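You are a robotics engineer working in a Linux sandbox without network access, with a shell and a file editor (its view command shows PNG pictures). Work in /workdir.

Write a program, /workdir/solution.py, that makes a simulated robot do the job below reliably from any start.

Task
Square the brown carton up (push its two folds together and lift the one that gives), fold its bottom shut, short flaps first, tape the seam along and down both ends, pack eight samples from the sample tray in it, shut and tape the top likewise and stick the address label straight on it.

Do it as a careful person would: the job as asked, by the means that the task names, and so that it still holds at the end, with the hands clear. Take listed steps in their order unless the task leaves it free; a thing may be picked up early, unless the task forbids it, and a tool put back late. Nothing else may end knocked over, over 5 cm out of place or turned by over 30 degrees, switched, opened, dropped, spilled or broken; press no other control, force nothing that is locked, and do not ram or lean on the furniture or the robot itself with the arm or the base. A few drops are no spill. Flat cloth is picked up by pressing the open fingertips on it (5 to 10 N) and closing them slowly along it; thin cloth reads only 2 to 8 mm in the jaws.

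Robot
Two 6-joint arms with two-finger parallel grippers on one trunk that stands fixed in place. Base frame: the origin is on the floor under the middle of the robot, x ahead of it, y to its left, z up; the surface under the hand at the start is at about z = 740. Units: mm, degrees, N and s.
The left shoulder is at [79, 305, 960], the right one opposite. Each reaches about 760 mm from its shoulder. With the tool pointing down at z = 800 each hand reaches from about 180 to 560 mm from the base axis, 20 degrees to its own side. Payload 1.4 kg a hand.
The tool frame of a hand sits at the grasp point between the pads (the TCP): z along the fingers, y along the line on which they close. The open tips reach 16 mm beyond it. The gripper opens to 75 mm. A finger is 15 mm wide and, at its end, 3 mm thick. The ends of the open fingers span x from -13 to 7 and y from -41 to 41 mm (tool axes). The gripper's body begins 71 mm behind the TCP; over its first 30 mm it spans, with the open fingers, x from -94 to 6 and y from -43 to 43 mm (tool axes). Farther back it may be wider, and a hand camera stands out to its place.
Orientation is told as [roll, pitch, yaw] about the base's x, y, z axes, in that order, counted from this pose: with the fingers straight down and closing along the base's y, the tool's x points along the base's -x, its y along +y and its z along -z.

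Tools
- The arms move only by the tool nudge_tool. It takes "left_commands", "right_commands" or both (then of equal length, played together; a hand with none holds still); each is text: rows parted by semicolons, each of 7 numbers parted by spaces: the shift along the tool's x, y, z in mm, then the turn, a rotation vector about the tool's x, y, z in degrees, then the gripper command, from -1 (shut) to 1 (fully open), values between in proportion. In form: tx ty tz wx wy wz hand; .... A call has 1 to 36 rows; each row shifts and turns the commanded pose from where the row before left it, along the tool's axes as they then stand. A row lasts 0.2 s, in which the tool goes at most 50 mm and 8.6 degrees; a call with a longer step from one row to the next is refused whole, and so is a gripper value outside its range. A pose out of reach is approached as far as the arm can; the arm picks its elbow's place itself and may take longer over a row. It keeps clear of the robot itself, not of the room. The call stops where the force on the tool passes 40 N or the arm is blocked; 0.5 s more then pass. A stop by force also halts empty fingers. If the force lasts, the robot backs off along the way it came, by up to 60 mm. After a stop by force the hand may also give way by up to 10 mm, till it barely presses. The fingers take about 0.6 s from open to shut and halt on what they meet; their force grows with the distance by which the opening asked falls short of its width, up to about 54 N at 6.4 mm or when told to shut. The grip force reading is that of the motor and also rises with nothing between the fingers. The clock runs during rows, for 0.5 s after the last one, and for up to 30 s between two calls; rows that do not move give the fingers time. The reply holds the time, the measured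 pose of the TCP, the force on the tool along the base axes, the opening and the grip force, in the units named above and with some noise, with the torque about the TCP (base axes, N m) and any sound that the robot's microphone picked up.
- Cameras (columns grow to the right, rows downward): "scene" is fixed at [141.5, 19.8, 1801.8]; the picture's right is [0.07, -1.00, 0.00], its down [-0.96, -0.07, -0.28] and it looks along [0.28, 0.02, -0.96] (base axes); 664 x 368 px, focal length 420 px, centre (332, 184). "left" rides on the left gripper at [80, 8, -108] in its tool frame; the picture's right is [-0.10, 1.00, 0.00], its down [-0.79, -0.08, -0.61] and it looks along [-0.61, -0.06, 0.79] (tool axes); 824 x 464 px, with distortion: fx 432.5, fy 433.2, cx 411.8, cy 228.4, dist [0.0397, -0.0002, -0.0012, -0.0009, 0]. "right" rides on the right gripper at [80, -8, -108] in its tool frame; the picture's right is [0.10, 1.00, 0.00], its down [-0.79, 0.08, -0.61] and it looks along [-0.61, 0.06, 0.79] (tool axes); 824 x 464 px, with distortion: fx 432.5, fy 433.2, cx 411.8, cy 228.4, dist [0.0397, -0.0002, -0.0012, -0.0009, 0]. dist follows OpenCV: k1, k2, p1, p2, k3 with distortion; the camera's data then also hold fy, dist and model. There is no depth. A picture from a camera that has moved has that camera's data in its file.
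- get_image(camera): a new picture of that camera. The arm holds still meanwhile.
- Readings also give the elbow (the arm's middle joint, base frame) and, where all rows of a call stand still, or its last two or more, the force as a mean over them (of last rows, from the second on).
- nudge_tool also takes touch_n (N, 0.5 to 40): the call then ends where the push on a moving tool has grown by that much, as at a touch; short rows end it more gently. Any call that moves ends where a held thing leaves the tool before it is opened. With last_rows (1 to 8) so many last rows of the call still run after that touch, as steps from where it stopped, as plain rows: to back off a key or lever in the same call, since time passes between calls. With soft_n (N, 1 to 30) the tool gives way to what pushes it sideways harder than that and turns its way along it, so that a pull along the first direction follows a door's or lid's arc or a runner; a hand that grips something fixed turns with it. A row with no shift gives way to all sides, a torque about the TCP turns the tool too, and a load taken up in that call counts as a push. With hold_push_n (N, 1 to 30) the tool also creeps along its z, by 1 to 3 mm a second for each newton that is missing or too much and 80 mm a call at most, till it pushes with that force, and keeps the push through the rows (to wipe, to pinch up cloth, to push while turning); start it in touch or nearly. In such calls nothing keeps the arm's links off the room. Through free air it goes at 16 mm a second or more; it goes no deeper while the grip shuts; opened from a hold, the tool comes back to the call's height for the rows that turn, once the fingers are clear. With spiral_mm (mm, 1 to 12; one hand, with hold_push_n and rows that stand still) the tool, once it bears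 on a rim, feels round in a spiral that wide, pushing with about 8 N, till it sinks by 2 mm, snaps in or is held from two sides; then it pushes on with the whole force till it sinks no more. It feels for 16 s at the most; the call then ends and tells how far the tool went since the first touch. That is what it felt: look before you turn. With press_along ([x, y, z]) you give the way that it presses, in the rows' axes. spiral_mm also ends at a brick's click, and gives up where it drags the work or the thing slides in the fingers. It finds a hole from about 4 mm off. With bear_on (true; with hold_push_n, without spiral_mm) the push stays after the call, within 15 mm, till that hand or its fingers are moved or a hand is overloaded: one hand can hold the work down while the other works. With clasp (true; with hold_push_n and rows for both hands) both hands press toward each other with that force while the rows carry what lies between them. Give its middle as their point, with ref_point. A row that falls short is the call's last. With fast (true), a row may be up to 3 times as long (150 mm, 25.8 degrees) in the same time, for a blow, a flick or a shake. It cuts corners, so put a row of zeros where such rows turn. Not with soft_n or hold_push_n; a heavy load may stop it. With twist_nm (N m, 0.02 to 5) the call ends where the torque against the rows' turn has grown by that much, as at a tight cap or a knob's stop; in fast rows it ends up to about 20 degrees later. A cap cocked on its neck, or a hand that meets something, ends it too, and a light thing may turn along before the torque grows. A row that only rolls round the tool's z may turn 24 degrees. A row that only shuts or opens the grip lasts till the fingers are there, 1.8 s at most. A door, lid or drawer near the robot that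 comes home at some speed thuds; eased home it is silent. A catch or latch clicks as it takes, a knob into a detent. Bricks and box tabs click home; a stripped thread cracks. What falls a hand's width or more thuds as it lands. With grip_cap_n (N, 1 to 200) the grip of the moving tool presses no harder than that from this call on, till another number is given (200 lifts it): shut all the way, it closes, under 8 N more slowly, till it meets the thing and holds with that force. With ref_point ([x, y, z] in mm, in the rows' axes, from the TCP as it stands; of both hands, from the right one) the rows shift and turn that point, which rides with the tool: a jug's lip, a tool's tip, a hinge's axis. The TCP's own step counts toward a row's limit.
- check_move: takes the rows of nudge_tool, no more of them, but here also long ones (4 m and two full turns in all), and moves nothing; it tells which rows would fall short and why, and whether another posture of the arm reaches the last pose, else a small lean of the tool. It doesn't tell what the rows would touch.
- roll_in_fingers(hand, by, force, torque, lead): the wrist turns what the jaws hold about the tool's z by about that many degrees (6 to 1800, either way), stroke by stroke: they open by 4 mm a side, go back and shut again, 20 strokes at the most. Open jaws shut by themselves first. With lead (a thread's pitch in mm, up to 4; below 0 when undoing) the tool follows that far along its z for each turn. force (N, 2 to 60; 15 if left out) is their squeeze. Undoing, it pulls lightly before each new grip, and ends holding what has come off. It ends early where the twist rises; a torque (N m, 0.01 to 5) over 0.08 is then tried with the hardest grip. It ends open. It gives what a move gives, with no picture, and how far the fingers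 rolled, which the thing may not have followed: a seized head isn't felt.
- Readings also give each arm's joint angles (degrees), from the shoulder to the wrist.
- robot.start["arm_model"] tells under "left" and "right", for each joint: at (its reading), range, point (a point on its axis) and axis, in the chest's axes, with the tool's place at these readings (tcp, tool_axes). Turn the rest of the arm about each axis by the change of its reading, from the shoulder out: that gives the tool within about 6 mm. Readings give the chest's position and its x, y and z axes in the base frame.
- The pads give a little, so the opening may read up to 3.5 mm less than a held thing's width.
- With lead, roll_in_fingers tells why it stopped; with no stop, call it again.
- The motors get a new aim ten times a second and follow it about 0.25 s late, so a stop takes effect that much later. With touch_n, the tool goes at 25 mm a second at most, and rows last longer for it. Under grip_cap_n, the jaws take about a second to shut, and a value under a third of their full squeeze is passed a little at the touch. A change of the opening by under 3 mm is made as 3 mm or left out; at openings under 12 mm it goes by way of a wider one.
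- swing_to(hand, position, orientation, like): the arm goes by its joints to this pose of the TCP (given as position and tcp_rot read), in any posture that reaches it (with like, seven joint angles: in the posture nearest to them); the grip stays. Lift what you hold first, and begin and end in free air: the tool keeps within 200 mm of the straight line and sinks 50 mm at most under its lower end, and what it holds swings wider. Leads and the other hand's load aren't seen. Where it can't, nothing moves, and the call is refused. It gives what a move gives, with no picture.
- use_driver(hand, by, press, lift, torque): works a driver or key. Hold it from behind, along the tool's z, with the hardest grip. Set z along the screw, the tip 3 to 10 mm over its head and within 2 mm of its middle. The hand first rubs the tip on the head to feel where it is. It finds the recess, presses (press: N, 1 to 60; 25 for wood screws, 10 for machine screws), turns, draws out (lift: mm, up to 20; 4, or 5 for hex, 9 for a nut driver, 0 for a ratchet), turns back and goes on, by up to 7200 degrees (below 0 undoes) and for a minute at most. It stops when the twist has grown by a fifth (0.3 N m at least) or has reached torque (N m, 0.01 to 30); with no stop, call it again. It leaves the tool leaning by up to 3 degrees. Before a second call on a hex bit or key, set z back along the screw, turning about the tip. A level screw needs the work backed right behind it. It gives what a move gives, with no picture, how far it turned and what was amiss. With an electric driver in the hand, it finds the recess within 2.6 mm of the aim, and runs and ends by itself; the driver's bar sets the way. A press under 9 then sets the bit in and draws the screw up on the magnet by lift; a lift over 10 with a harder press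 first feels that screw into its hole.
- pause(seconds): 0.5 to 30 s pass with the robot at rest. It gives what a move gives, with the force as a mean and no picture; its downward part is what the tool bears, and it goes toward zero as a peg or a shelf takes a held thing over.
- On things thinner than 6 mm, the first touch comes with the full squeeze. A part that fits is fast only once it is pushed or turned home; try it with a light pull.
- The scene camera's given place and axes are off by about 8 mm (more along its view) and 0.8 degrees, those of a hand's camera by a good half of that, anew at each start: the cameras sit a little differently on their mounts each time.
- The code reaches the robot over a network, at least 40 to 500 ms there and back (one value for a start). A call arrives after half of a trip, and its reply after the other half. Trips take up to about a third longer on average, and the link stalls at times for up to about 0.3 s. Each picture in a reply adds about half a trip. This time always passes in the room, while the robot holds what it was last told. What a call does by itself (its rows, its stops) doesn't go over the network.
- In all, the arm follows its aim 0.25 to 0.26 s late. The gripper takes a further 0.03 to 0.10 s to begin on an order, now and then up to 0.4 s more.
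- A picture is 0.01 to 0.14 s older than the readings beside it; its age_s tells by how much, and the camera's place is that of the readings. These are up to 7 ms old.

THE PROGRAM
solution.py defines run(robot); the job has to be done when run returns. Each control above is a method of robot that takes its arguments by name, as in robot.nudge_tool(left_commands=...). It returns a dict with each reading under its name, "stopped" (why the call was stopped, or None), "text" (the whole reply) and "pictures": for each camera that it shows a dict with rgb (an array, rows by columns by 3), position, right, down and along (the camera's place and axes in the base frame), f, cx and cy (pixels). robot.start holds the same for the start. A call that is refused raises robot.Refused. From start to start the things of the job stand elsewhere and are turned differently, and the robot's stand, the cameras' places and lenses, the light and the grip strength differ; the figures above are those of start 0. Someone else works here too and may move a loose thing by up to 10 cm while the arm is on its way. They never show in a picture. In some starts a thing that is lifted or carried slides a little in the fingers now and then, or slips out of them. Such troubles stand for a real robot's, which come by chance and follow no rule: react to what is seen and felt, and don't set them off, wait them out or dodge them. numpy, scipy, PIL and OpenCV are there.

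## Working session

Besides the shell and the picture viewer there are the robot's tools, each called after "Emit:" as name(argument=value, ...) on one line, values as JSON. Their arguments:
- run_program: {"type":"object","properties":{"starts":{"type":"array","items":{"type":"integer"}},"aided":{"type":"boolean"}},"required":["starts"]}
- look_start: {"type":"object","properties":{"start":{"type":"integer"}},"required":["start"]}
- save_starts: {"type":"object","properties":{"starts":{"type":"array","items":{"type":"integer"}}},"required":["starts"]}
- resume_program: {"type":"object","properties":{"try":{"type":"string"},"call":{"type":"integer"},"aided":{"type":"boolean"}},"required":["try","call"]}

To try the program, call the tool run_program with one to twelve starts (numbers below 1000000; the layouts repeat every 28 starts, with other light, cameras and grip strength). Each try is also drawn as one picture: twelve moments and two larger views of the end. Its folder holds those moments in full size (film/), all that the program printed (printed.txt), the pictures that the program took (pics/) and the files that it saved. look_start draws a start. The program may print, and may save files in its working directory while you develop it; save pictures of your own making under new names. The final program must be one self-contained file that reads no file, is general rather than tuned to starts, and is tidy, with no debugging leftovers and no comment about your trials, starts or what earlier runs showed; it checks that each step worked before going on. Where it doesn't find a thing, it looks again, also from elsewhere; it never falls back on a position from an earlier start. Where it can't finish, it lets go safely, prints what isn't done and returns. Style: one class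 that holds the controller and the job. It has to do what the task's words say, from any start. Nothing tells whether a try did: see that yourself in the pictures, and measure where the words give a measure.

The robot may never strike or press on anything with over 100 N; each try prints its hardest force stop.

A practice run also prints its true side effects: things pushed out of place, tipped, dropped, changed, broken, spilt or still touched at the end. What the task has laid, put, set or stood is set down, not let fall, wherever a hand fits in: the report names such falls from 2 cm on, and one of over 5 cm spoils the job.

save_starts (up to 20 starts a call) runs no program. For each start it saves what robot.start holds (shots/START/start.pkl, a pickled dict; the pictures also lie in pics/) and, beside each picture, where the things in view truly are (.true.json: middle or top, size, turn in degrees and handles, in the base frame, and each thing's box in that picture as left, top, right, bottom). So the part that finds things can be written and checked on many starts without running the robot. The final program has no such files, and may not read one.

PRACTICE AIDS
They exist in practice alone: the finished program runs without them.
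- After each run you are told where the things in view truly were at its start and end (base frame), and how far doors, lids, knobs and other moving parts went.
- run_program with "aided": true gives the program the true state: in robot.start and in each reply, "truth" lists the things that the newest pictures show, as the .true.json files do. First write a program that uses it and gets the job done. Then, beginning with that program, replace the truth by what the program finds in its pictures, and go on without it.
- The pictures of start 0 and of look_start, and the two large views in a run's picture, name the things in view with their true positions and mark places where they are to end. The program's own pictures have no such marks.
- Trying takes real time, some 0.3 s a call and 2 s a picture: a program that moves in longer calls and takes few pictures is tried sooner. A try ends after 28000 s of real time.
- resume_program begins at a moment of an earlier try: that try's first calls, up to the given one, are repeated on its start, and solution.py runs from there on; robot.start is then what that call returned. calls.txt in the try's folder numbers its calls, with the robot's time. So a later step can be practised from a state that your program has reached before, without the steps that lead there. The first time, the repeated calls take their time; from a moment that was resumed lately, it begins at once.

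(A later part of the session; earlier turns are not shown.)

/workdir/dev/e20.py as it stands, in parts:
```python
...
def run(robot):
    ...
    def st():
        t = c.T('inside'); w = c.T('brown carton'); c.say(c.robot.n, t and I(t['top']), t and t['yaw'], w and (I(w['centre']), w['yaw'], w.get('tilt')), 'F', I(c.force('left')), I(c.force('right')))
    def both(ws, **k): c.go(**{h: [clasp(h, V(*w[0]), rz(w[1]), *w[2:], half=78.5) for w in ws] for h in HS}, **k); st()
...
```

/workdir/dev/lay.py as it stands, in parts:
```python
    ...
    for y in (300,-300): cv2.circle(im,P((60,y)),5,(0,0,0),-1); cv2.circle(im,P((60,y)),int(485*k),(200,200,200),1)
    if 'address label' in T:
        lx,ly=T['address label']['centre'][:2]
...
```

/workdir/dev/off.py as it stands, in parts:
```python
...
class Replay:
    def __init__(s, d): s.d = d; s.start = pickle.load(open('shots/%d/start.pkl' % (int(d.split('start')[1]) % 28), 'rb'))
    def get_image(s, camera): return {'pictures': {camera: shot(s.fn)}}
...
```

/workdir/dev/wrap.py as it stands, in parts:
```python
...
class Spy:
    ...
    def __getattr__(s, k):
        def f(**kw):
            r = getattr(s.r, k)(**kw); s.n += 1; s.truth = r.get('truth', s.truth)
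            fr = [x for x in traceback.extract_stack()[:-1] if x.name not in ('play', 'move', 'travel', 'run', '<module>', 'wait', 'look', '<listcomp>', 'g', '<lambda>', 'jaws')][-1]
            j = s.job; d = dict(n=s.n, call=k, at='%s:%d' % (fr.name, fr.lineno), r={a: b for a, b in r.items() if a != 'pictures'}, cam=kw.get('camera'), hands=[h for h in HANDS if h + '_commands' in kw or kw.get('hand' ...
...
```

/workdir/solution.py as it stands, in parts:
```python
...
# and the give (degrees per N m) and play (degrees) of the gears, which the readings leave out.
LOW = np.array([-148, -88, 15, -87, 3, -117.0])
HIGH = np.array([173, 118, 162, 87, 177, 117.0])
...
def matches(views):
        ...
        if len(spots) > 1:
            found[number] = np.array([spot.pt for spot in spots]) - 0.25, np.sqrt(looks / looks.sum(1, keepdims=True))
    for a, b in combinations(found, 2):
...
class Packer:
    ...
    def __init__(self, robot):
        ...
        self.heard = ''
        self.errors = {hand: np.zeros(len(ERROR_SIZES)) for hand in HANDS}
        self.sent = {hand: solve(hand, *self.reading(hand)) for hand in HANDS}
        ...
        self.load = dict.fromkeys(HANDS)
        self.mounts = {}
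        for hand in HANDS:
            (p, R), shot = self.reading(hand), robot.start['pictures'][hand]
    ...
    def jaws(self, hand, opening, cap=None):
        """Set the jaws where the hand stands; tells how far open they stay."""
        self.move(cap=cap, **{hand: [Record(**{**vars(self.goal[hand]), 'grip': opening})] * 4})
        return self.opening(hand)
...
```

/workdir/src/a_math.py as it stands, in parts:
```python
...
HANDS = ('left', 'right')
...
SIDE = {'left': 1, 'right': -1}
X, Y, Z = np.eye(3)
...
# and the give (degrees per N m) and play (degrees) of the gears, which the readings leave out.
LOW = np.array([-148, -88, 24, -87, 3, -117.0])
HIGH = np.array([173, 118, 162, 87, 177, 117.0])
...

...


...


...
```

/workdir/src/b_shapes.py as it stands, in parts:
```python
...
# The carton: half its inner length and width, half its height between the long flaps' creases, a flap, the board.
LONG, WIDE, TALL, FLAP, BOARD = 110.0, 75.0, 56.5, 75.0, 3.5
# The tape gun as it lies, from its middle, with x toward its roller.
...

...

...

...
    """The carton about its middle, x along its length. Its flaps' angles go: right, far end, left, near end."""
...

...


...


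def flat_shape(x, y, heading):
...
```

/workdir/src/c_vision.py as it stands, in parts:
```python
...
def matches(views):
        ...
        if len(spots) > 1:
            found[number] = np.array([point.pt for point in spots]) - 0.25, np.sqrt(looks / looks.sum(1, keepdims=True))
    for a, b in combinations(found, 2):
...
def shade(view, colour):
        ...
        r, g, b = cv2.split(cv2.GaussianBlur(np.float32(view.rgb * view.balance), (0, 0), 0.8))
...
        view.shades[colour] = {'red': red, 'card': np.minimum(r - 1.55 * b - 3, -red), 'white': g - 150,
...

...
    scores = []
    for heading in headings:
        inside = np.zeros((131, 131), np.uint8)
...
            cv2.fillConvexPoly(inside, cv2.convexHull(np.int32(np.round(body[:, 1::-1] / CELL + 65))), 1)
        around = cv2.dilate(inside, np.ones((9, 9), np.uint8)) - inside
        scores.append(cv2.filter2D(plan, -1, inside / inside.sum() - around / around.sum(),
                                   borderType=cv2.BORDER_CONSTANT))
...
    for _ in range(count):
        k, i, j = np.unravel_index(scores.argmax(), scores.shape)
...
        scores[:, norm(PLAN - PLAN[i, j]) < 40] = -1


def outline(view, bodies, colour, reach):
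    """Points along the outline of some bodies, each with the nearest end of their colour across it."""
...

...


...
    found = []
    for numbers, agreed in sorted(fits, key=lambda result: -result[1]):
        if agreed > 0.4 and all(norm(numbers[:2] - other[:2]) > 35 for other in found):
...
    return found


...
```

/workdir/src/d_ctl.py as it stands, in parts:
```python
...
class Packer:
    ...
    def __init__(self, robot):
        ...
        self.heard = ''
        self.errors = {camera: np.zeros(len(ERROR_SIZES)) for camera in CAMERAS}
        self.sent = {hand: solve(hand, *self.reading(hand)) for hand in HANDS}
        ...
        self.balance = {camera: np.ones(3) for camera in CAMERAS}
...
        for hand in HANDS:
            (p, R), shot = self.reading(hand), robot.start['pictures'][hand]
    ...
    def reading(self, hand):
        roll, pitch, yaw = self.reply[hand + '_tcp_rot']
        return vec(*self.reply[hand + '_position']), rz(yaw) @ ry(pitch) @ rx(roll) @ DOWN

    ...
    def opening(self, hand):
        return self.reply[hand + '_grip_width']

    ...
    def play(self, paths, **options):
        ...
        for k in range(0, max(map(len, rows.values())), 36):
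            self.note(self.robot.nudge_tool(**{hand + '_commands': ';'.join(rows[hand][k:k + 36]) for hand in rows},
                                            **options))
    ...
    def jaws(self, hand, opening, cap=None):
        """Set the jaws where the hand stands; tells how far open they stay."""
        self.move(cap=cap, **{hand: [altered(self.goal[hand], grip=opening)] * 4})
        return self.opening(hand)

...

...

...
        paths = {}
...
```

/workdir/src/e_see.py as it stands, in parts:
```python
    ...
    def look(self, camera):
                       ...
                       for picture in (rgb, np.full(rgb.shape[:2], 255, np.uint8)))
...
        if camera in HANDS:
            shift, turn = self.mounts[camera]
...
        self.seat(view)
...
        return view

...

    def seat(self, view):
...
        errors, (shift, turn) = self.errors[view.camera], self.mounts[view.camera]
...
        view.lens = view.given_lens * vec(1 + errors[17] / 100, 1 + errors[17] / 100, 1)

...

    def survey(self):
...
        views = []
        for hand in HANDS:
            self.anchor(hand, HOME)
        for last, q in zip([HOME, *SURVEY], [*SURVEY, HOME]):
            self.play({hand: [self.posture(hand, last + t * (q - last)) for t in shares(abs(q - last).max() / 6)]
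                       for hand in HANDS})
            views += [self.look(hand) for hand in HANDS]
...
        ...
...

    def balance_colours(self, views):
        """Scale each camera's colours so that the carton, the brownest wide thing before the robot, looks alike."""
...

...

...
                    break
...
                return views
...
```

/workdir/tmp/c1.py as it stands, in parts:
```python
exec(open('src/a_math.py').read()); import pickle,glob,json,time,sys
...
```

View /workdir/tmp/a.png

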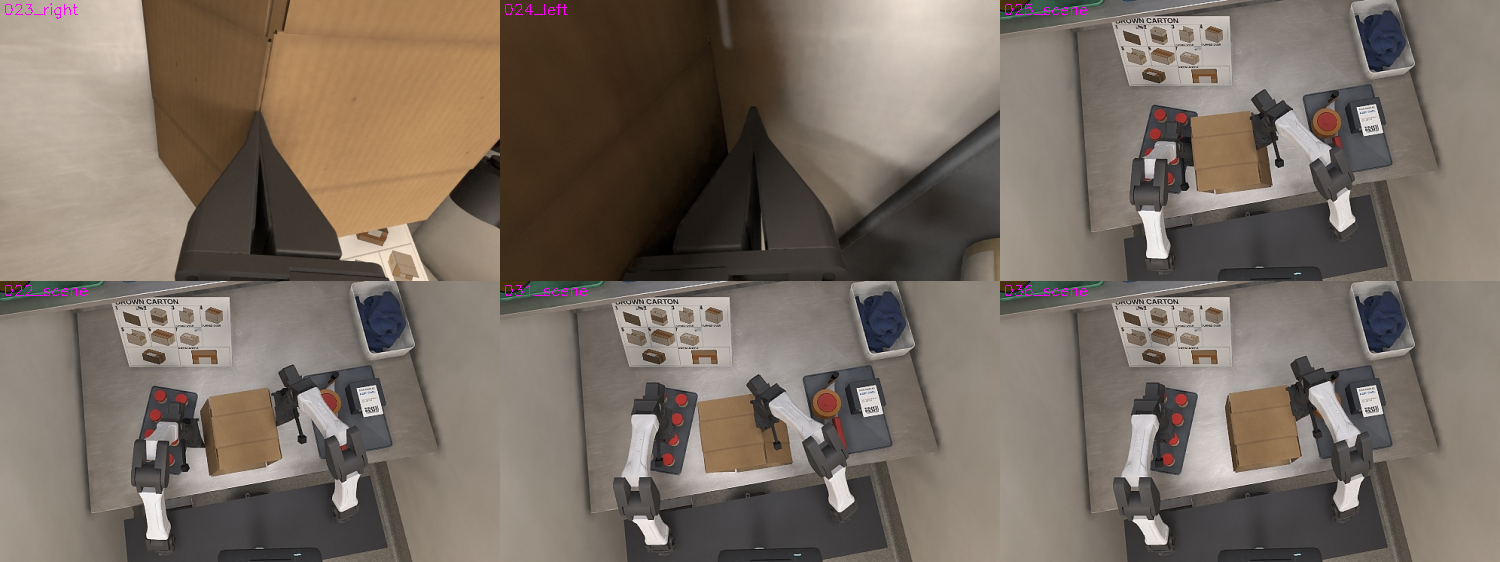

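```bash
cd /workdir; python3 - <<'E'
p='src/a_math.py'; s=open(p).read()
s=s.replace("SIDE = {","CAMERAS = (*HANDS, 'scene')\nSIDE = {")
s=s.replace("LOW = np.array([-148, -88, 15,","LOW = np.array([-148, -88, 24,")
s+='''

def inward(hand, lean):
    """A hand that points down and toward the other one, with its camera on the outside."""
    return rx(-SIDE[hand] * lean) @ rz(-90 * SIDE[hand]) @ DOWN


def outward(hand, point):
    """The heading of a point as seen from an arm's base."""
    return bearing(point - vec(60, 300 * SIDE[hand], 0))


def altered(record, **changes):
    return Record(**{**vars(record), **changes})
'''
open(p,'w').write(s)
p='src/b_shapes.py'; s=open(p).read()
s=s.replace("75.0, 56.0, 75.0","75.0, 56.5, 75.0")
s=s[:s.index('def lying_shape')]+'''def carton_shape(carton):
    """The carton as it rests on the table: on its lower 'flaps', on a long 'side' or on an 'end'."""
    attitude = {'flaps': np.eye(3), 'side': rx(90), 'end': ry(90) @ rz(90 - carton.corner)}[carton.on]
    parts = np.array(boards(carton.corner, carton.upper, carton.lower)) @ attitude.T
    return laid(parts, *carton.middle[:2], TABLE - parts[..., 2].min(), carton.heading)


def flat_carton(x, y, heading):
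    return Record(middle=vec(x, y, TABLE), heading=heading, corner=2, on='side', upper=np.zeros(4), lower=np.zeros(4))


def flat_shape(x, y, heading):
    return carton_shape(flat_carton(x, y, heading))
'''
s=s.replace("def boards(corner, upper=(0, 0, 0, 0), lower=(0, 0, 0, 0)):","def boards(corner, upper, lower):").replace("def cap_shape(x, y):\n    return [drum(x, y, 22.6, (SAMPLE_TOP - 9.5, SAMPLE_TOP))]","def cap_shape(x, y, heading=0):\n    return laid([drum(0, 0, 22.6, (-9.5, 0))], x, y, SAMPLE_TOP, heading)")
open(p,'w').write(s)
p='src/c_vision.py'; s=open(p).read()
s=s.replace("red = 0.75 * r - 2 * g + b - 3","red = np.minimum(0.75 * r - 2 * g + b, r - 1.3 * b) - 3")
a=s.index('def search'); b=s.index('def outline(')
s=s[:a]+'''def search(views, colour, shape, headings, count):
    """The places and headings at which a shape best matches a plan of its colour."""
    plan = np.float32(share(views, colour, PLAN + Z * np.mean([body[:, 2].max() for body in shape(0, 0, 0)])))
    scores = []
    for heading in headings:
        inside = np.zeros((131, 131), np.uint8)
        for body in shape(0, 0, heading):
            cv2.fillConvexPoly(inside, cv2.convexHull(np.int32(np.round(body[:, 1::-1] / CELL + 65))), 1)
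        around = cv2.dilate(inside, np.ones((9, 9), np.uint8)) - inside
        scores.append(cv2.filter2D(plan, -1, inside / inside.sum() - around / around.sum(),
                                   borderType=cv2.BORDER_CONSTANT))
    scores = np.array(scores)
    for _ in range(count):
        k, i, j = np.unravel_index(scores.argmax(), scores.shape)
        if scores[k, i, j] > 0.2:
            yield np.r_[PLAN[i, j, :2], headings[k]]
        scores[:, norm(PLAN - PLAN[i, j]) < 40] = -1


'''+s[b:]+'''

THINGS = {'carton': ('card', flat_shape, range(-150, -29, 5)), 'gun': ('red', gun_shape, range(-60, 61, 6)),
          'label': ('white', label_shape, range(-30, 31, 10)), 'sample': ('red', cap_shape, [0])}


def spot(views, name, tries=4):
    """Where things of one kind lie, as x, y and heading, the best fit first."""
    colour, shape, headings = THINGS[name]
    fits = [fit(views, colour, shape, guess, vec(10, 10, 5), 16)
            for guess in search(views, colour, shape, headings, tries)]
    found = []
    for spot, agreed in sorted(fits, key=lambda result: -result[1]):
        if agreed > 0.4 and all(norm(spot[:2] - other[:2]) > 35 for other in found):
            found.append(spot)
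    return found


def tray_under(views, point):
    """Points along the rim of the tray that lies under a point."""
    plan = share(views, 'tray', PLAN + (TABLE + 8) * Z) + share(views, 'red', PLAN + SAMPLE_TOP * Z)
    patches = cv2.findContours(cv2.morphologyEx(np.uint8(plan > 0.5), cv2.MORPH_OPEN, np.ones((3, 3))),
                               cv2.RETR_EXTERNAL, cv2.CHAIN_APPROX_SIMPLE)[0]
    patch = max(map(cv2.convexHull, patches),
                key=lambda hull: cv2.pointPolygonTest(hull, (point[1::-1] - PLAN[0, 0, 1::-1]) / CELL, True))
    corners = cv2.boxPoints(cv2.minAreaRect(patch))[:, ::-1] * CELL + PLAN[0, 0, :2]
    return np.linspace(corners, np.roll(corners, 1, 0), 40).reshape(-1, 2)
'''
s=s.replace("for spot, agreed in","for numbers, agreed in").replace("norm(spot[:2] - other","norm(numbers[:2] - other").replace("found.append(spot)","found.append(numbers)").replace("spot.pt for spot in spots","point.pt for point in spots")
open(p,'w').write(s)

p='src/d_ctl.py'; s=open(p).read()
s=s.replace("{hand: np.zeros(len(ERROR_SIZES)) for hand in HANDS}","{camera: np.zeros(len(ERROR_SIZES)) for camera in CAMERAS}").replace("(*HANDS, 'scene')","CAMERAS")
s=s.replace("[Record(**{**vars(self.goal[hand]), 'grip': opening})]","[altered(self.goal[hand], grip=opening)]")
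s=s.replace("        self.mounts = {}\n","        self.carton = self.gun = self.label = self.samples = self.trays = None\n        self.mounts = {'scene': (robot.start['pictures']['scene']['position'],\n                                 camera_axes(robot.start['pictures']['scene']))}\n")
s+='''
    def both(self, goal, stations, **options):
        """Move both hands through goal(hand, *station) for each station."""
        self.move(**{hand: [goal(hand, *station) for station in stations] for hand in HANDS}, **options)

    def lack(self, hand, goal):
        """How far the hand and its load would have to rise to be clear of all that is on the table."""
        points = np.vstack(hand_bodies(self.grip[hand]) + ([self.load[hand].points] if self.load[hand] else []))
        points = goal.p + points @ goal.R.T
        heights = LABEL_HEIGHT + 15
        if self.carton:
            axes = rz(self.carton.heading)
            corners, local = np.vstack(carton_shape(self.carton)) @ axes, points @ axes
            away = norm((local - np.clip(local, corners.min(0), corners.max(0)))[:, :2])
            heights = np.maximum(heights, corners[:, 2].max() + 18 - 8 * np.maximum(away - 22, 0))
        return max(0, np.max(heights - points[:, 2]))

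    def travel(self, **goals):
        """Swing the hands to goals in free air, over whatever is in the way."""
        ends = {hand: (self.joints(hand, self.goal[hand]), self.joints(hand, goal)) for hand, goal in goals.items()}
        count = int(max(abs(b - a).max() for a, b in ends.values()) / 5) + 3
        paths = {}
        for hand, goal in goals.items():
            way = [self.posture(hand, q) for q in np.linspace(*ends[hand], count)]
            lack = np.array([self.lack(hand, station) for station in way])
            lack = np.max([lack, np.r_[lack[1:], 0], np.r_[0, lack[:-1]]], axis=0)
            lift = np.minimum(np.maximum.accumulate(lack), np.maximum.accumulate(lack[::-1])[::-1])
            paths[hand] = [shifted(station, rise * Z, grip=goal.grip if k else None)
                           for k, (station, rise) in enumerate(zip(way, lift))] + [goal]
        self.move(step=40, turn=7, **paths)
'''
open(p,'w').write(s)

p='src/e_see.py'; s=open(p).read()
s=s[:s.index('        view = Record(camera')]+'''        view = Record(camera=camera, rgb=rgb, given_lens=lens, balance=self.balance[camera], shades={})
        if camera in HANDS:
            shift, turn = self.mounts[camera]
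            R = camera_axes(shot) @ turn.T
            view.q = solve(camera, shot['position'] - R @ shift, R)
        self.seat(view)
        parts = [part for hand in HANDS for part in self.arm_shape(hand)[:3 if hand == camera else None]]
        hidden = cover(view, [part for part in parts if np.mean((part - view.centre) @ view.axes[:, 2]) > 30])
        view.free = cv2.dilate(hidden | (inside < 255), np.ones((11, 11), np.uint8)) == 0
        return view

    def arm_shape(self, hand):
        p, R = self.where(hand, NONE)
        joints = chain(hand, solve(hand, p, R))[2]
        return ([p + body @ R.T for body in hand_bodies(self.opening(hand))]
                + [np.vstack([end + block(*[(-30, 30)] * 3) for end in joints[k:k + 2]]) for k in (1, 2, 3)])

    def seat(self, view):
        """Set the true place of a view's camera from the errors found."""
        errors, (shift, turn) = self.errors[view.camera], self.mounts[view.camera]
        p, R = place(view.camera, view.q, errors) if view.camera in HANDS else (errors[6:9], rotation(errors[:3]))
        view.centre = p + (R if view.camera in HANDS else np.eye(3)) @ (shift + turn @ errors[11:14])
        view.axes = R @ turn @ rotation(errors[14:17])
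        view.lens = view.given_lens * vec(1 + errors[17] / 100, 1 + errors[17] / 100, 1)

    def vantage(self, hand, target, distance, slope, around=0):
        """A goal from which the hand's camera looks down at a target, which shows above the open fingers."""
        R = rz(outward(hand, target) - SIDE[hand] * around) @ ry(slope - 66) @ DOWN
        camera = target - distance * R @ ry(-24) @ Z
        return pose(camera + R @ (TIP - self.mounts[hand][0]), R, 75)

    def survey(self):
        """Look over the table from many postures, to find the robot's own errors and the things of the job."""
        views = []
        for hand in HANDS:
            self.anchor(hand, HOME)
        for last, q in zip([HOME, *SURVEY], [*SURVEY, HOME]):
            self.play({hand: [self.posture(hand, last + t * (q - last)) for t in shares(abs(q - last).max() / 6)]
                       for hand in HANDS})
            views += [self.look(hand) for hand in HANDS]
        views.append(self.look('scene'))
        self.calibrate(views, [], (30, 15, 8, 4, 2, 1, 0.6, 0.6))
        self.balance_colours(views)
        for attempt, looks in enumerate((((75, -25), (70, 30)), ((60, 0), (80, 50)), ((55, -40), (65, 15)))):
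            found = self.find_things(views)
            targets = {'left': np.mean(found['sample'] or [vec(450, 350, 0)], axis=0),
                       'right': np.mean(found['label'] + found['gun'] or [vec(450, -350, 0)], axis=0)}
            for slope, around in looks:
                self.travel(**{hand: self.vantage(hand, vec(*targets[hand][:2], SAMPLE_TOP), 300, slope, around)
                               for hand in HANDS})
                views += [self.look(hand) for hand in HANDS]
            for scales in ((4, 2, 1), (2, 1, 0.6)):
                found = self.find_things(views)
                self.calibrate(views, [(name, numbers) for name in found for numbers in found[name]], scales)
            found = self.find_things(views)
            if all(found.values()) and len(found['sample']) >= 8:
                break
        else:
            raise RuntimeError('I do not find the carton, the tape gun, the label and eight samples')
        self.carton, self.gun, self.label = flat_carton(*found['carton'][0]), found['gun'][0], found['label'][0]
        self.samples = [numbers[:2] for numbers in found['sample']]
        self.trays = {'left': tray_under(views, np.mean(self.samples, axis=0)), 'right': tray_under(views, self.gun)}

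    def find_things(self, views):
        found = {name: spot(views, name)[:1] for name in ('carton', 'gun', 'label')}
        found['sample'] = [cap for cap in spot(views, 'sample', 14)
                           if all(norm(cap[:2] - gun[:2]) > 170 for gun in found['gun'])][:8]
        return found

    def calibrate(self, views, things, scales):
        """Find the errors of the arms and cameras at which the views agree with each other and with known shapes."""
        rows, count = matches(views), len(CAMERAS) * len(ERROR_SIZES)

        def shapes(x):
            return [THINGS[name][1](*numbers + 10 * change)
                    for (name, numbers), change in zip(things, x[count:].reshape(-1, 3))]

        def fault(x):
            self.errors = dict(zip(CAMERAS, x[:count].reshape(len(CAMERAS), -1) * ERROR_SIZES))
            for view in views:
                self.seat(view)
            return np.concatenate([misses(views, near)] + [gaps(*pair) / 2 for pair in zip(rims, shapes(x))])
        x = np.r_[np.ravel([self.errors[camera] / ERROR_SIZES for camera in CAMERAS]), np.zeros(3 * len(things))]
        for scale in scales:
            near = rows[abs(misses(views, rows)) < 4 * scale]
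            rims = [outlines(views, bodies, THINGS[name][0], int(2 + 4 * scale))
                    for (name, _), bodies in zip(things, shapes(x))]
            x = improve(fault, x, scale)
            fault(x)
        self.goal = {hand: self.posture(hand, self.sent[hand]) for hand in HANDS}

'''+s[s.index('    def balance_colours'):]+'''
    def find_carton(self, **expected):
        """Look at the carton from both sides, and from elsewhere if it does not show as expected."""
        self.carton = carton = altered(self.carton, **expected)

        def posed(x, y, heading, corner, *upper):
            return altered(carton, middle=vec(x, y, 0), heading=heading, corner=corner, upper=vec(*upper))
        guess = np.r_[carton.middle[:2], carton.heading, carton.corner, carton.upper]
        spread = vec(40, 40, 15, 10 * (carton.corner > 2), *[12 * (carton.on == 'flaps')] * 4)
        middle = np.vstack(carton_shape(carton)).mean(0)
        for slope, around in ((52, 0), (60, 25), (48, -25)):
            self.travel(**{hand: self.vantage(hand, middle, 400, slope, around) for hand in HANDS})
            views = [self.look(camera) for camera in CAMERAS]
            best, most = None, 0
            for offset in [NONE] + [rz(a) @ X * far for far in (45, 95) for a in range(0, 360, 45)]:
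                numbers, agreed = fit(views, 'card', lambda *n: carton_shape(posed(*n)),
                                      guess + np.pad(offset, (0, 5)), spread, 40)
                if agreed > most:
                    best, most = numbers, agreed
                if most > 0.75:
                    break
            if most > 0.55:
                self.carton = posed(*best)
                self.carton.middle = np.mean(carton_shape(self.carton)[::3], axis=(0, 1))
                return views
        raise RuntimeError('the carton does not show as it should')
'''
s=s.replace("for attempt, looks in enumerate((((75, -25), (70, 30)), ((60, 0), (80, 50)), ((55, -40), (65, 15)))):","for looks in (((75, -25), (70, 30)), ((60, 0), (80, 50)), ((55, -40), (65, 15))):")
open(p,'w').write(s)
E
cat > src/f_square.py <<'E'

    # Squaring and turning the carton

    def corridor(self, near, far):
        """The right and left bounds of the free table between the trays, from x = near to x = far."""
        return [SIDE[hand] * np.min(SIDE[hand] * rim[:, 1] + 2 * abs(rim[:, 0] - np.clip(rim[:, 0], near, far)))
                for hand, rim in sorted(self.trays.items(), reverse=True)]

    def line_up(self):
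        """Slide the flat carton to where both hands have room at its folds."""
        x = max(range(400, 461, 10), key=lambda x: min(np.ptp(self.corridor(x - 135, x + 135)), 450) - abs(x - 430) / 9)
        right, left = self.corridor(x - 135, x + 135)
        spot = vec(x, min(left - 200, max(right + 250, 0)), TABLE)
        for _ in range(4):
            self.find_carton()
            start, turn = self.carton.middle, self.carton.heading + 90
            if abs(turn) < 2.5 and norm((start - spot)[:2] * (0.5, 1)) < 8:
                return

            def press(hand, t, height, force=0):
                M = rz(turn * (1 - t))
                point = (start + t * (spot - start)) * vec(1, 1, 0) + M @ vec(0, 110 * SIDE[hand], TABLE + height)
                return pose(point, M @ ry(-12) @ DOWN, 30, vec(3, 0, 16), -force * Z)
            self.travel(**{hand: press(hand, 0, 40) for hand in HANDS})
            self.both(press, [(0, 10), (0, 10, 7), *[(t, 10, 7) for t in shares(5)], (1, 10), (1, 40)], step=8)
        raise RuntimeError('the flat carton does not slide into place')

    def squeeze(self, raised):
        """Push the folds together, lift the right one, and go on past square so that the carton stays open."""
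        M, side = rz(self.carton.heading + 90), SIDE.get
        fold = self.carton.middle * vec(1, 1, 0) + M @ vec(-10, LONG + WIDE, TABLE)
        floor = dict.fromkeys(HANDS, 0)

        def tip(hand, y, z, lean=20, force=NONE):
            return pose(fold + M @ vec(0, y, z + floor[hand]), M @ rx(-side(hand) * lean) @ DOWN, 0,
                        vec(-2, -3 * side(hand), 16), M @ force)

        def beside(hand, z, force=0):
            return tip(hand, side(hand) * (LONG + WIDE + 9) - LONG - WIDE, z, force=-force * Z)

        def pushing(hand, corner, force, slide=0, gap=0):
            if hand == 'left':
                return tip(hand, -slide, 2, 20 + corner / 10, -force * Y)
            notch = vec(0, -2 * LONG - (2 * WIDE + gap) * cos(corner), (2 * WIDE + gap) * sin(corner))
            return tip(hand, notch[1] - slide, notch[2] + BOARD + raised, np.interp(corner, (70, 110), (20, 10)),
                       -force * unit(notch))
        self.travel(**{hand: beside(hand, 30) for hand in HANDS})
        self.both(beside, [(0,), (-1, 6)], step=6)
        floor = {hand: self.where(hand, self.goal[hand].at)[0][2] - TABLE for hand in HANDS}
        self.move(left=beside('left', 3), right=beside('right', 9))
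        self.both(pushing, [(2, 2), (3.2, 10)], step=4)
        for station in ((5, 20), (10, 20), (20, 15)):
            self.both(pushing, [station], step=8)
        right, left = self.corridor(fold[0] - 135, fold[0] + 135)
        slide = np.clip(fold[1] - LONG - (left + right) / 2, 20, 70)
        self.both(pushing, [(35, 12), (50, 10, slide / 3), (65, 8, slide * 2 / 3), (80, 7, slide), (90, 6, slide),
                            (100, 4, slide, -2)], step=8)
        self.move(left=[tip('left', 15 - slide, 20, 30), tip('left', 40 - slide, 190, 30), tip('left', 190, 190, 0)])
        self.move(right=[pushing('right', corner, 0, slide, -2) for corner in (110, 120, 128, 134, 139)], step=8)
        self.wait(3)
        self.move(right=[pushing('right', corner, 0, slide, 4) for corner in range(130, 60, -10)], step=6)
        self.move(right=shifted(self.goal['right'], 40 * Z))
        self.carton = altered(self.carton, middle=fold + M @ vec(10, -LONG - slide - 5, 0), corner=86)

    def square_up(self):
        self.line_up()
        self.squeeze(0)
        self.find_carton()

    def clasp(self, half, pitch, grip, stations):
        """Take the carton between both hands, `grip` off its middle; carry it through (middle, turn, tip) stations."""
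        def hold(hand, middle, turn, tip, gap=0, force=6):
            M = rz(turn) @ ry(tip)
            return pose(middle + M @ (grip + SIDE[hand] * (half + gap) * Y), M @ ry(pitch) @ inward(hand, 51), 50,
                        vec(-5, 0, 16), -SIDE[hand] * force * M @ Y)
        first = (self.carton.middle, wrap(self.carton.heading, 90), 0)
        self.travel(**{hand: hold(hand, *first, 45, 0) for hand in HANDS})
        self.both(hold, [(*first, 0, 0), first], step=10)
        self.both(hold, stations[:-1], step=15, turn=5)
        self.both(hold, [stations[-1], (*stations[-1], 0, 0), (*stations[-1], 10, 0)], step=4)
        self.both(hold, [(*stations[-1], 45, 0)])

    def tip_over(self, half, grip, **then):
        """Tip the carton a quarter turn away from the robot."""
        start, turn = self.carton.middle, wrap(self.carton.heading, 90)
        corners = (np.vstack(carton_shape(self.carton)) - start) @ rz(turn)
        spot = vec(460, np.mean(self.corridor(330, 590)), start[2])

        def station(t, above):
            middle = start + t * (spot - start) - (ry(90 * t) @ grip - grip)
            return vec(*middle[:2], TABLE + above - np.min(corners @ ry(90 * t)[2])), turn * (1 - t), 90 * t
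        self.clasp(half, -66, grip, [station(t, 12) for t in np.linspace(0, 1, 10)] + [station(1, -3)])
        self.find_carton(middle=station(1, 0)[0], **then)

    def stand_up(self):
        self.tip_over(LONG + BOARD, 15 * Z, on='flaps', heading=90)
E
cat > src/y_run.py <<'E'

    def steps(self):
        return [('survey', self.survey), ('square', self.square_up), ('stand', self.stand_up)]
E
cat > dev/dry.py <<'E'
# dry.py FIRST LAST starts... : kinematic dry run with believed states; reports reach shortfalls and hand collisions
exec(open('/workdir/dev/off.py').read()); import traceback
class Fake:
    Refused = KeyError
    def __init__(s, st):
        s.start = pickle.load(open('shots/%d/start.pkl' % st, 'rb')); s.P = {h: chain(h, HOME)[:2] for h in HANDS}; s.g = dict.fromkeys(HANDS, 75); s.t = 0; s.start.update(s.rep())
    def rep(s):
        r = dict(stopped=None, text='heard: rip snap', time=s.t)
        for h, (p, R) in s.P.items():
            M = R @ DOWN; r.update({h + '_position': p, h + '_tcp_rot': [bearing((M[2, 2], M[2, 1])), -np.degrees(np.arcsin(M[2, 0])), bearing(M[:, 0])], h + '_force': [0, 0, 0], h + '_grip_width': max(s.g[h], WIDTH.get(next((f.name for f in traceback.extract_stack()[::-1] if f.name in WIDTH), 0), 0))})
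        return r
    def nudge_tool(s, **kw):
        for h in s.P:
            rows = [np.array(r.split(), float) for r in kw.get(h + '_commands', '').split(';') if r]
            for v in rows:
                assert norm(v[:3]) <= 50 and norm(v[3:6]) <= 8.6, v
                p, R = s.P[h]; s.P[h] = (p + R @ v[:3], R @ rotation(v[3:6])); s.g[h] = (v[6] + 1) * 37.5; n = len(rows)
        s.t += n * .2 + .8; return s.rep()
    def pause(s, seconds): s.t += seconds; return s.rep()
    def swing_to(s, hand, position, orientation, like): s.P[hand] = chain(hand, np.delete(like, 2))[:2]; return s.rep()
WIDTH = {'pinch': 3, 'take_gun': 20, 'pick': 43, 'stow': 43}
def dense(b): b = np.array(b); return np.vstack([b] + [b[i] + t * (b[j] - b[i]) for i, j in combinations(range(len(b)), 2) for t in (.33, .67)])
def site(): return '/'.join('%s:%d' % (f.name, f.lineno) for f in [f for f in traceback.extract_stack() if f.filename == '<string>' and f.name not in ('move', 'both', 'jaws', '<lambda>', 'play')][-2:])
class Dry(Packer):
    def survey(s):
        l = LAY[s.st]; c = l['brown carton']; s.carton = flat_carton(*(vec(*c['centre']) + rz(c['yaw']) @ vec(75, 0, 0))[:2], c['yaw']); s.label = vec(*l['address label']['centre'][:2], 0); s.gun = s.label + [-9, 146, 0]
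        J = np.array([x['centre'] if isinstance(x, dict) else x for x in l['samples']], float)[:, :2]; s.samples = list(J); (cx, cy), (w, h), a = cv2.minAreaRect(np.float32(J))
        rim = lambda r: np.linspace(cv2.boxPoints(r), np.roll(cv2.boxPoints(r), 1, 0), 40).reshape(-1, 2)
        s.trays = {'left': rim(((cx, cy), (330, 190) if w > h else (190, 330), a)), 'right': rim(((s.label[0] - 5, s.label[1] + 73), (340, 290), 0))}
    def find_carton(s, **e):
        s.carton = c = altered(s.carton, **e)
        if c.corner == 2 and s.goal['left'].grip == 30: c.middle = sum(s.where(h)[0] for h in HANDS) / 2; c.heading = -90
        c.upper = vec(*c.upper); c.middle = np.mean(carton_shape(c)[::3], axis=(0, 1)); s.travel(**{h: s.vantage(h, np.vstack(carton_shape(c)).mean(0), 400, 52, 0) for h in HANDS}); return []
    def command(s, h, g):
        q = s.joints(h, g); p, R = place(h, q, s.errors[h]); rec = lambda k, v: s.bad.__setitem__((site(), h[0], k), max(v, s.bad.get((site(), h[0], k), -99))) if s.on else 0
        e, a = norm(p - g.p + (R - g.R) @ g.at), norm(turn_of(R @ g.R.T))
        if e > 3: rec('short', e)
        if a > 4: rec('turn J%d' % (np.minimum(q - LOW, HIGH - q).argmin() + 1), a)
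        P = p + np.vstack([dense(b) for b in hand_bodies(s.grip[h])]) @ R.T; s.pts[h] = P
        def over(name, xy, top):
            d = np.minimum(-xy, top - P[:, 2]).max()
            if d > -4 and not any(k in site() for k in SKIP.get(name, ())): rec(name, d)
        for j in s.samples: over('jar', norm(P[:, :2] - j) - 23, 791)
        over('roll', norm(P[:, :2] - s.gun[:2] - [36, 9]) - 55, 803); over('feeder', abs(P[:, :2] - s.label[:2] - [26, 0]).max(1) - 60, 820); over('table', -99, 733)
        over('wall', s.label[1] + 1080 - 45 - P[:, 1], 2000); over('leaflet', s.label[0] + 260 - P[:, 0], 1010)
        if 'travel' in site() and s.carton.corner > 2:
            A = rz(s.carton.heading); C = np.vstack(carton_shape(s.carton)) @ A; over('carton', np.maximum(C.min(0) - P @ A, P @ A - C.max(0))[:, :2].max(1), C[:, 2].max())
        if len(s.pts) == 2:
            from scipy.spatial import cKDTree
            d = cKDTree(s.pts['left']).query(s.pts['right'])[0].min()
            if d < 25: rec('hands', -d)
        return Packer.command(s, h, g)
SKIP = {'jar': ('pick',), 'feeder': ('label',), 'roll': ('gun',)}
exec(open('dev/dry2.py').read())
ALL = {}
for st in map(int, sys.argv[3:]):
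    job = Dry(Fake(st)); job.st, job.bad, job.pts = st, {}, {}
    for k, (name, step) in enumerate(job.steps()[:int(sys.argv[2]) + 1]): job.on = k >= int(sys.argv[1]); step()
    for k, v in job.bad.items(): ALL.setdefault(k, []).append('%d:%.0f' % (st, v))
print('t', job.robot.t)
for k, v in ALL.items(): print(*k, ' '.join(v))
E
echo "" > dev/dry2.py; time python3 dev/dry.py 0 2 3 4 7 8 16 22
```

```text
t 87.2
line_up:727/travel:575 r turn J3 3:23 4:6 7:13 16:36
line_up:736/travel:575 r turn J3 3:13 16:30
squeeze:759/travel:575 r turn J3 3:18 7:7 16:17
square_up:779/squeeze:760 r roll 3:-2 7:-2 8:-2 22:-2
square_up:779/squeeze:760 l table 3:-4 4:-4 7:-4 8:-4 16:-4 22:-4
square_up:779/squeeze:760 r table 3:-4 4:-4 7:-4 8:-4 16:-4 22:-4
square_up:779/squeeze:762 l table 3:-0 4:0 7:-0 8:1 16:-0 22:-0
square_up:779/squeeze:762 r roll 3:-2 7:-3 8:-3 22:-2
square_up:779/squeeze:763 l table 3:1 4:1 7:1 8:2 16:1 22:1
square_up:779/squeeze:763 r roll 3:-3 7:-4
square_up:779/squeeze:765 l table 3:1 4:1 7:1 8:2 16:1 22:1
square_up:779/squeeze:768 l table 3:2 4:2 7:2 8:3 16:2 22:2
square_up:779/squeeze:771 r turn J3 3:5 16:5
square_up:779/squeeze:773 r turn J3 3:5 16:5
square_up:780/travel:575 r turn J3 3:32 4:17 7:23 16:31
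clasp:789/travel:575 r turn J3 3:26 4:11 7:17 16:25
clasp:789/travel:575 r leaflet 3:3 4:29 7:38
tip_over:804/clasp:791 l turn J4 3:5 16:6
tip_over:804/clasp:792 l turn J4 3:5 16:5
tip_over:804/clasp:793 l turn J4 3:8 16:8
tip_over:805/travel:575 l turn J4 3:19 4:13 7:16 8:13 16:17 22:11
tip_over:805/travel:575 r turn J3 3:40 4:25 7:31 16:39
line_up:736/travel:575 r hands 7:-5 16:-19
line_up:736/travel:575 l hands 7:-10
line_up:727/travel:575 l hands 7:-2 16:-1
line_up:727/travel:575 r hands 7:-2 16:-2
line_up:727/travel:575 l turn J3 7:12 16:28
squeeze:759/travel:575 l turn J3 7:6 16:12
square_up:780/travel:575 l turn J3 7:21 16:26
clasp:789/travel:575 l turn J3 7:16 16:21
tip_over:805/travel:575 l turn J3 7:30 16:35
square_up:779/squeeze:760 l jar 8:4
square_up:779/squeeze:762 l jar 8:5
square_up:779/squeeze:763 l jar 8:3
square_up:779/squeeze:765 l jar 8:-1
square_up:779/squeeze:768 l jar 8:0
square_up:780/travel:575 r turn J4 8:8 22:8
tip_over:804/clasp:791 r turn J4 8:8
tip_over:804/clasp:792 r turn J4 8:7
tip_over:804/clasp:793 r turn J4 8:10 22:6
tip_over:805/travel:575 r turn J4 8:17 22:19
line_up:736/travel:575 l turn J3 16:24
square_up:778/line_up:737 r turn J3 16:11
clasp:789/travel:575 l hands 16:-16
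clasp:789/travel:575 r hands 16:-9
tip_over:804/clasp:790 r turn J3 22:5
tip_over:804/clasp:791 r turn J3 22:6
real	0m28.660s
user	0m28.709s
sys	0m0.068s
```

```bash
cd /workdir; cat > dev/ed.py <<'E'
import glob
def sub(a, b, n=1):
    hit = [f for f in glob.glob('/workdir/src/*.py') + ['/workdir/dev/' + x for x in ('dry.py', 'dry2.py', 'wrap.py', 'hook.py', 'off.py')] if a in open(f).read()]
    assert hit and (n == 0 or (len(hit) == 1 and open(hit[0]).read().count(a) == n)), (a, hit)
    for f in hit: s = open(f).read(); open(f, 'w').write(s.replace(a, b))
def redef(name, text):
    import re
    for f in glob.glob('/workdir/src/*.py'):
        s = open(f).read(); m = re.search(r'^( *)def %s\(.*\n(?:(?:\1 +.*)?\n)*' % name, s, re.M)
        if m:
            old = m.group(0); open(f, 'w').write(s.replace(old, (text.strip('\n') + old[len(old.rstrip('\n')):]) if text else '')); return
    raise KeyError(name)
E
python3 - <<'E'
exec(open('/workdir/dev/ed.py').read())
sub("""        camera = target - distance * R @ ry(-24) @ Z
        return pose(camera + R @ (TIP - self.mounts[hand][0]), R, 75)""","""        return pose(target, R, 75, self.mounts[hand][0] + distance * ry(-24) @ Z)""")
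sub("enumerate(zip(way, lift))] + [goal]","enumerate(zip(way, lift))] + [way[-1]]")
sub("((52, 0), (60, 25), (48, -25))","((42, 10), (48, 35), (36, -10))")
sub("self.vantage(hand, middle, 400, slope, around)","self.vantage(hand, middle + 30 * SIDE[hand] * Y, 380, slope, around)")
sub("np.vstack(carton_shape(c)).mean(0), 400, 52, 0)","np.vstack(carton_shape(c)).mean(0) + 30 * SIDE[h] * Y, 380, 42, 10)")
sub("range(400, 461, 10), key=lambda x: min(np.ptp(self.corridor(x - 135, x + 135)), 450) - abs(x - 430) / 9)","range(420, 471, 10), key=lambda x: min(np.ptp(self.corridor(x)), 450) - abs(x - 450) / 9)")
sub("self.corridor(x - 135, x + 135)","self.corridor(x)")
sub("self.corridor(fold[0] - 135, fold[0] + 135)","self.corridor(fold[0])")
redef('corridor','''
    def corridor(self, x):
        """The right and left bounds of the free table between the trays, for a carton at this x."""
        return [SIDE[hand] * np.min(SIDE[hand] * rim[:, 1] + 2 * np.maximum(abs(rim[:, 0] - x) - 135, 0))
                for hand, rim in sorted(self.trays.items(), reverse=True)]

    def spot_near(self, x, y, room=145):
        """A place for the carton's middle, with so much room to either tray."""
        right, left = self.corridor(x)
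        return vec(x, np.clip(y, right + room, left - room), self.carton.middle[2])
''')
sub("spot = vec(x, min(left - 200, max(right + 250, 0)), TABLE)","spot = vec(x, min(left - 185 - min(0.4 * (left - right - 370), 28), max(right + 245, 0)), TABLE)")
sub("spot = vec(460, np.mean(self.corridor(330, 590)), start[2])","spot = self.spot_near(x, 0)")
sub("def tip_over(self, half, grip, **then):","def tip_over(self, half, grip, x, **then):")
sub("15 * Z, on='flaps'","15 * Z, 410, on='flaps'")
sub("- LONG - WIDE, z, force=-force * Z)","- LONG - WIDE, z, 16 + 4 * side(hand), -force * Z)")
sub("over('table', -99, 733)","over('table', -99, 726)")
E
time python3 dev/dry.py 0 2 3 4 7 8 16 22
```

```text
t 84.19999999999999
square_up:783/squeeze:767 r roll 3:-4 8:-3 16:-4 22:-1
square_up:783/squeeze:775 r turn J3 3:8 16:8
square_up:783/squeeze:777 r turn J3 3:8 16:8
tip_over:809/travel:575 l turn J4 3:12 4:10 7:15 16:15 22:9
line_up:731/travel:575 r leaflet 4:5 7:9
clasp:793/travel:575 r leaflet 4:22 7:34
squeeze:763/travel:575 r leaflet 7:1
square_up:783/squeeze:764 r roll 8:-3 22:-3
square_up:783/squeeze:766 l jar 8:-3
square_up:783/squeeze:767 l jar 8:-3
square_up:783/squeeze:772 l jar 8:-1 22:-3
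square_up:783/squeeze:772 l table 8:-4
square_up:782/line_up:741 r turn J3 16:10
line_up:731/travel:575 l hands 16:-10
line_up:731/travel:575 r hands 16:-23
square_up:783/squeeze:766 r roll 22:-3
real	0m19.597s
user	0m19.701s
sys	0m0.052s
```

```bash
cd /workdir; cat > tmp/t.py <<'E'
import sys; sys.argv=['',0,0]
exec(open('/workdir/dev/dry.py').read().split('ALL = {}')[0])
job = Dry(Fake(7)); job.st, job.bad, job.pts, job.on = 7, {}, {}, 1; job.survey()
old=job.play
def play(paths,**k):
    print(site(),' '.join(I(g.p) for g in paths['right'][::3])); old(paths,**k)
job.play=play; job.line_up()
E
python3 tmp/t.py
```

```text
travel:575/site:23 351,-300,993 377,-292,994 403,-282,992 430,-271,989 456,-259,984 481,-244,978 506,-229,970
travel:575/site:23 514,-223,968 491,-189,941 463,-157,915 431,-129,890 397,-105,865 361,-86,861 325,-74,859 289,-68,852
line_up:741/site:23 289,-68,789 289,-68,766 289,-68,766 309,-67,766 329,-66,766 349,-65,766 369,-64,766 389,-64,766 409,-63,766 430,-62,766 450,-61,766 450,-61,766 450,-61,789
travel:575/site:23 450,-61,824 475,-79,862 511,-113,863 540,-153,881 563,-197,914 579,-243,947 585,-274,969
```

```bash
cd /workdir; python3 - <<'E'
exec(open('/workdir/dev/ed.py').read())
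sub("s.t = 0; s.start.update(s.rep())","s.t = 0")
sub("        l = LAY[s.st]; c =","        [s.anchor(h, HOME) for h in HANDS]; l = LAY[s.st]; c =")
sub("s.label[0] + 260 - P[:, 0], 1010","s.label[0] + 270 + 0.3 * (P[:, 2] - 740) - P[:, 0], 1010")
E
python3 dev/dry.py 0 2 3 4 7 8 16 22
cat > dev/hook.py <<'E'
def after(job, name, fn):
    old = getattr(Packer, name)
    def g(self, *a, **k):
        r = old(self, *a, **k)
        try: fn(self, r, *a)
        except Exception as e: say('hook', name, repr(e))
        return r
    setattr(Packer, name, g)
def flaps(): return ' '.join('%s%s:%.0f' % (t['name'].split()[2][0], t['name'].split()[3][0], t['now']) for t in SPY.truth if t['name'].endswith(('flap', 'left wall')))
globals()['flaps'] = flaps
oldfit = fit
def fit2(*a, oldfit=oldfit, **k):
    r = oldfit(*a, **k); SPY.fits = getattr(SPY, '__dict__').get('fits', []) + [r[1]]; return r
globals()['fit'] = fit2
def fc(j, r):
    c = j.carton; t = SPY.T('brown carton')
    say('#%d carton' % SPY.n, I(c.middle), 'hd %.1f cor %.1f' % (c.heading, c.corner), I(c.upper), 'ok %.2f/%d' % (max(SPY.fits), len(SPY.fits)), '| T', t and (I(t['centre']), t['yaw']), flaps()); SPY.fits = []
after(job, 'find_carton', fc)
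def sv(j, r): say('gun', F1(j.gun), 'label', F1(j.label), 'corr', I(j.corridor(450))); SPY.fits = []
after(job, 'survey', sv)
E
cat > dev/calls.py <<'E'
# calls.py glob [from to] [filter]: one line per call
exec(open('/workdir/dev/off.py').read()); a, b = map(int, sys.argv[2:4]) if len(sys.argv) > 3 else (0, 9999)
for d in sorted(glob.glob('runs/' + sys.argv[1])):
    print(d)
    for c in data(d):
        if a <= c['n'] <= b and 'where' in c and (len(sys.argv) < 5 or any(k in c['at'] for k in sys.argv[4:])):
            r = c['r']; o = []
            for h in c['hands']:
                g = c['goal'][h]; p, R = c['where'][h]; o.append('%s %s e%s F%s w%.0f' % (h[0].upper(), I(p), I(p - g['p'] - g['R'] @ g['at']), I(r[h + '_force']), r[h + '_grip_width']))
            print(c['n'], c['at'], *o, ' '.join('%s%s:%.0f' % (t['name'].split()[2][0], t['name'].split()[3][0], t['now']) for t in r.get('truth', []) if t['name'].endswith(('flap', 'left wall')) and abs(t['now']) > 0.5), *[l[6:] for l in r['text'].split('\n') if l.startswith('heard')], (r['stopped'] or '')[:80], *[str(r[k])[:100] for k in r if 'out of reach' in k])
E
python3 dev/mk.py 0 2
```

```text
t 82.79999999999998
square_up:783/squeeze:767 r roll 3:-4 8:-3 16:-4 22:-1
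square_up:783/squeeze:775 r turn J3 3:8 16:8
square_up:783/squeeze:777 r turn J3 3:8 16:8
tip_over:809/travel:575 l turn J4 3:5 4:5 7:5 16:5
tip_over:809/travel:575 r turn J4 3:5 4:6 7:5 8:11 16:5 22:6
square_up:783/squeeze:764 r roll 8:-3 22:-3
square_up:783/squeeze:766 l jar 8:-3
square_up:783/squeeze:767 l jar 8:-3
square_up:783/squeeze:772 l jar 8:-1 22:-3
square_up:783/squeeze:772 l table 8:-4
square_up:782/line_up:741 r turn J3 16:10
square_up:783/squeeze:766 r roll 22:-3
```

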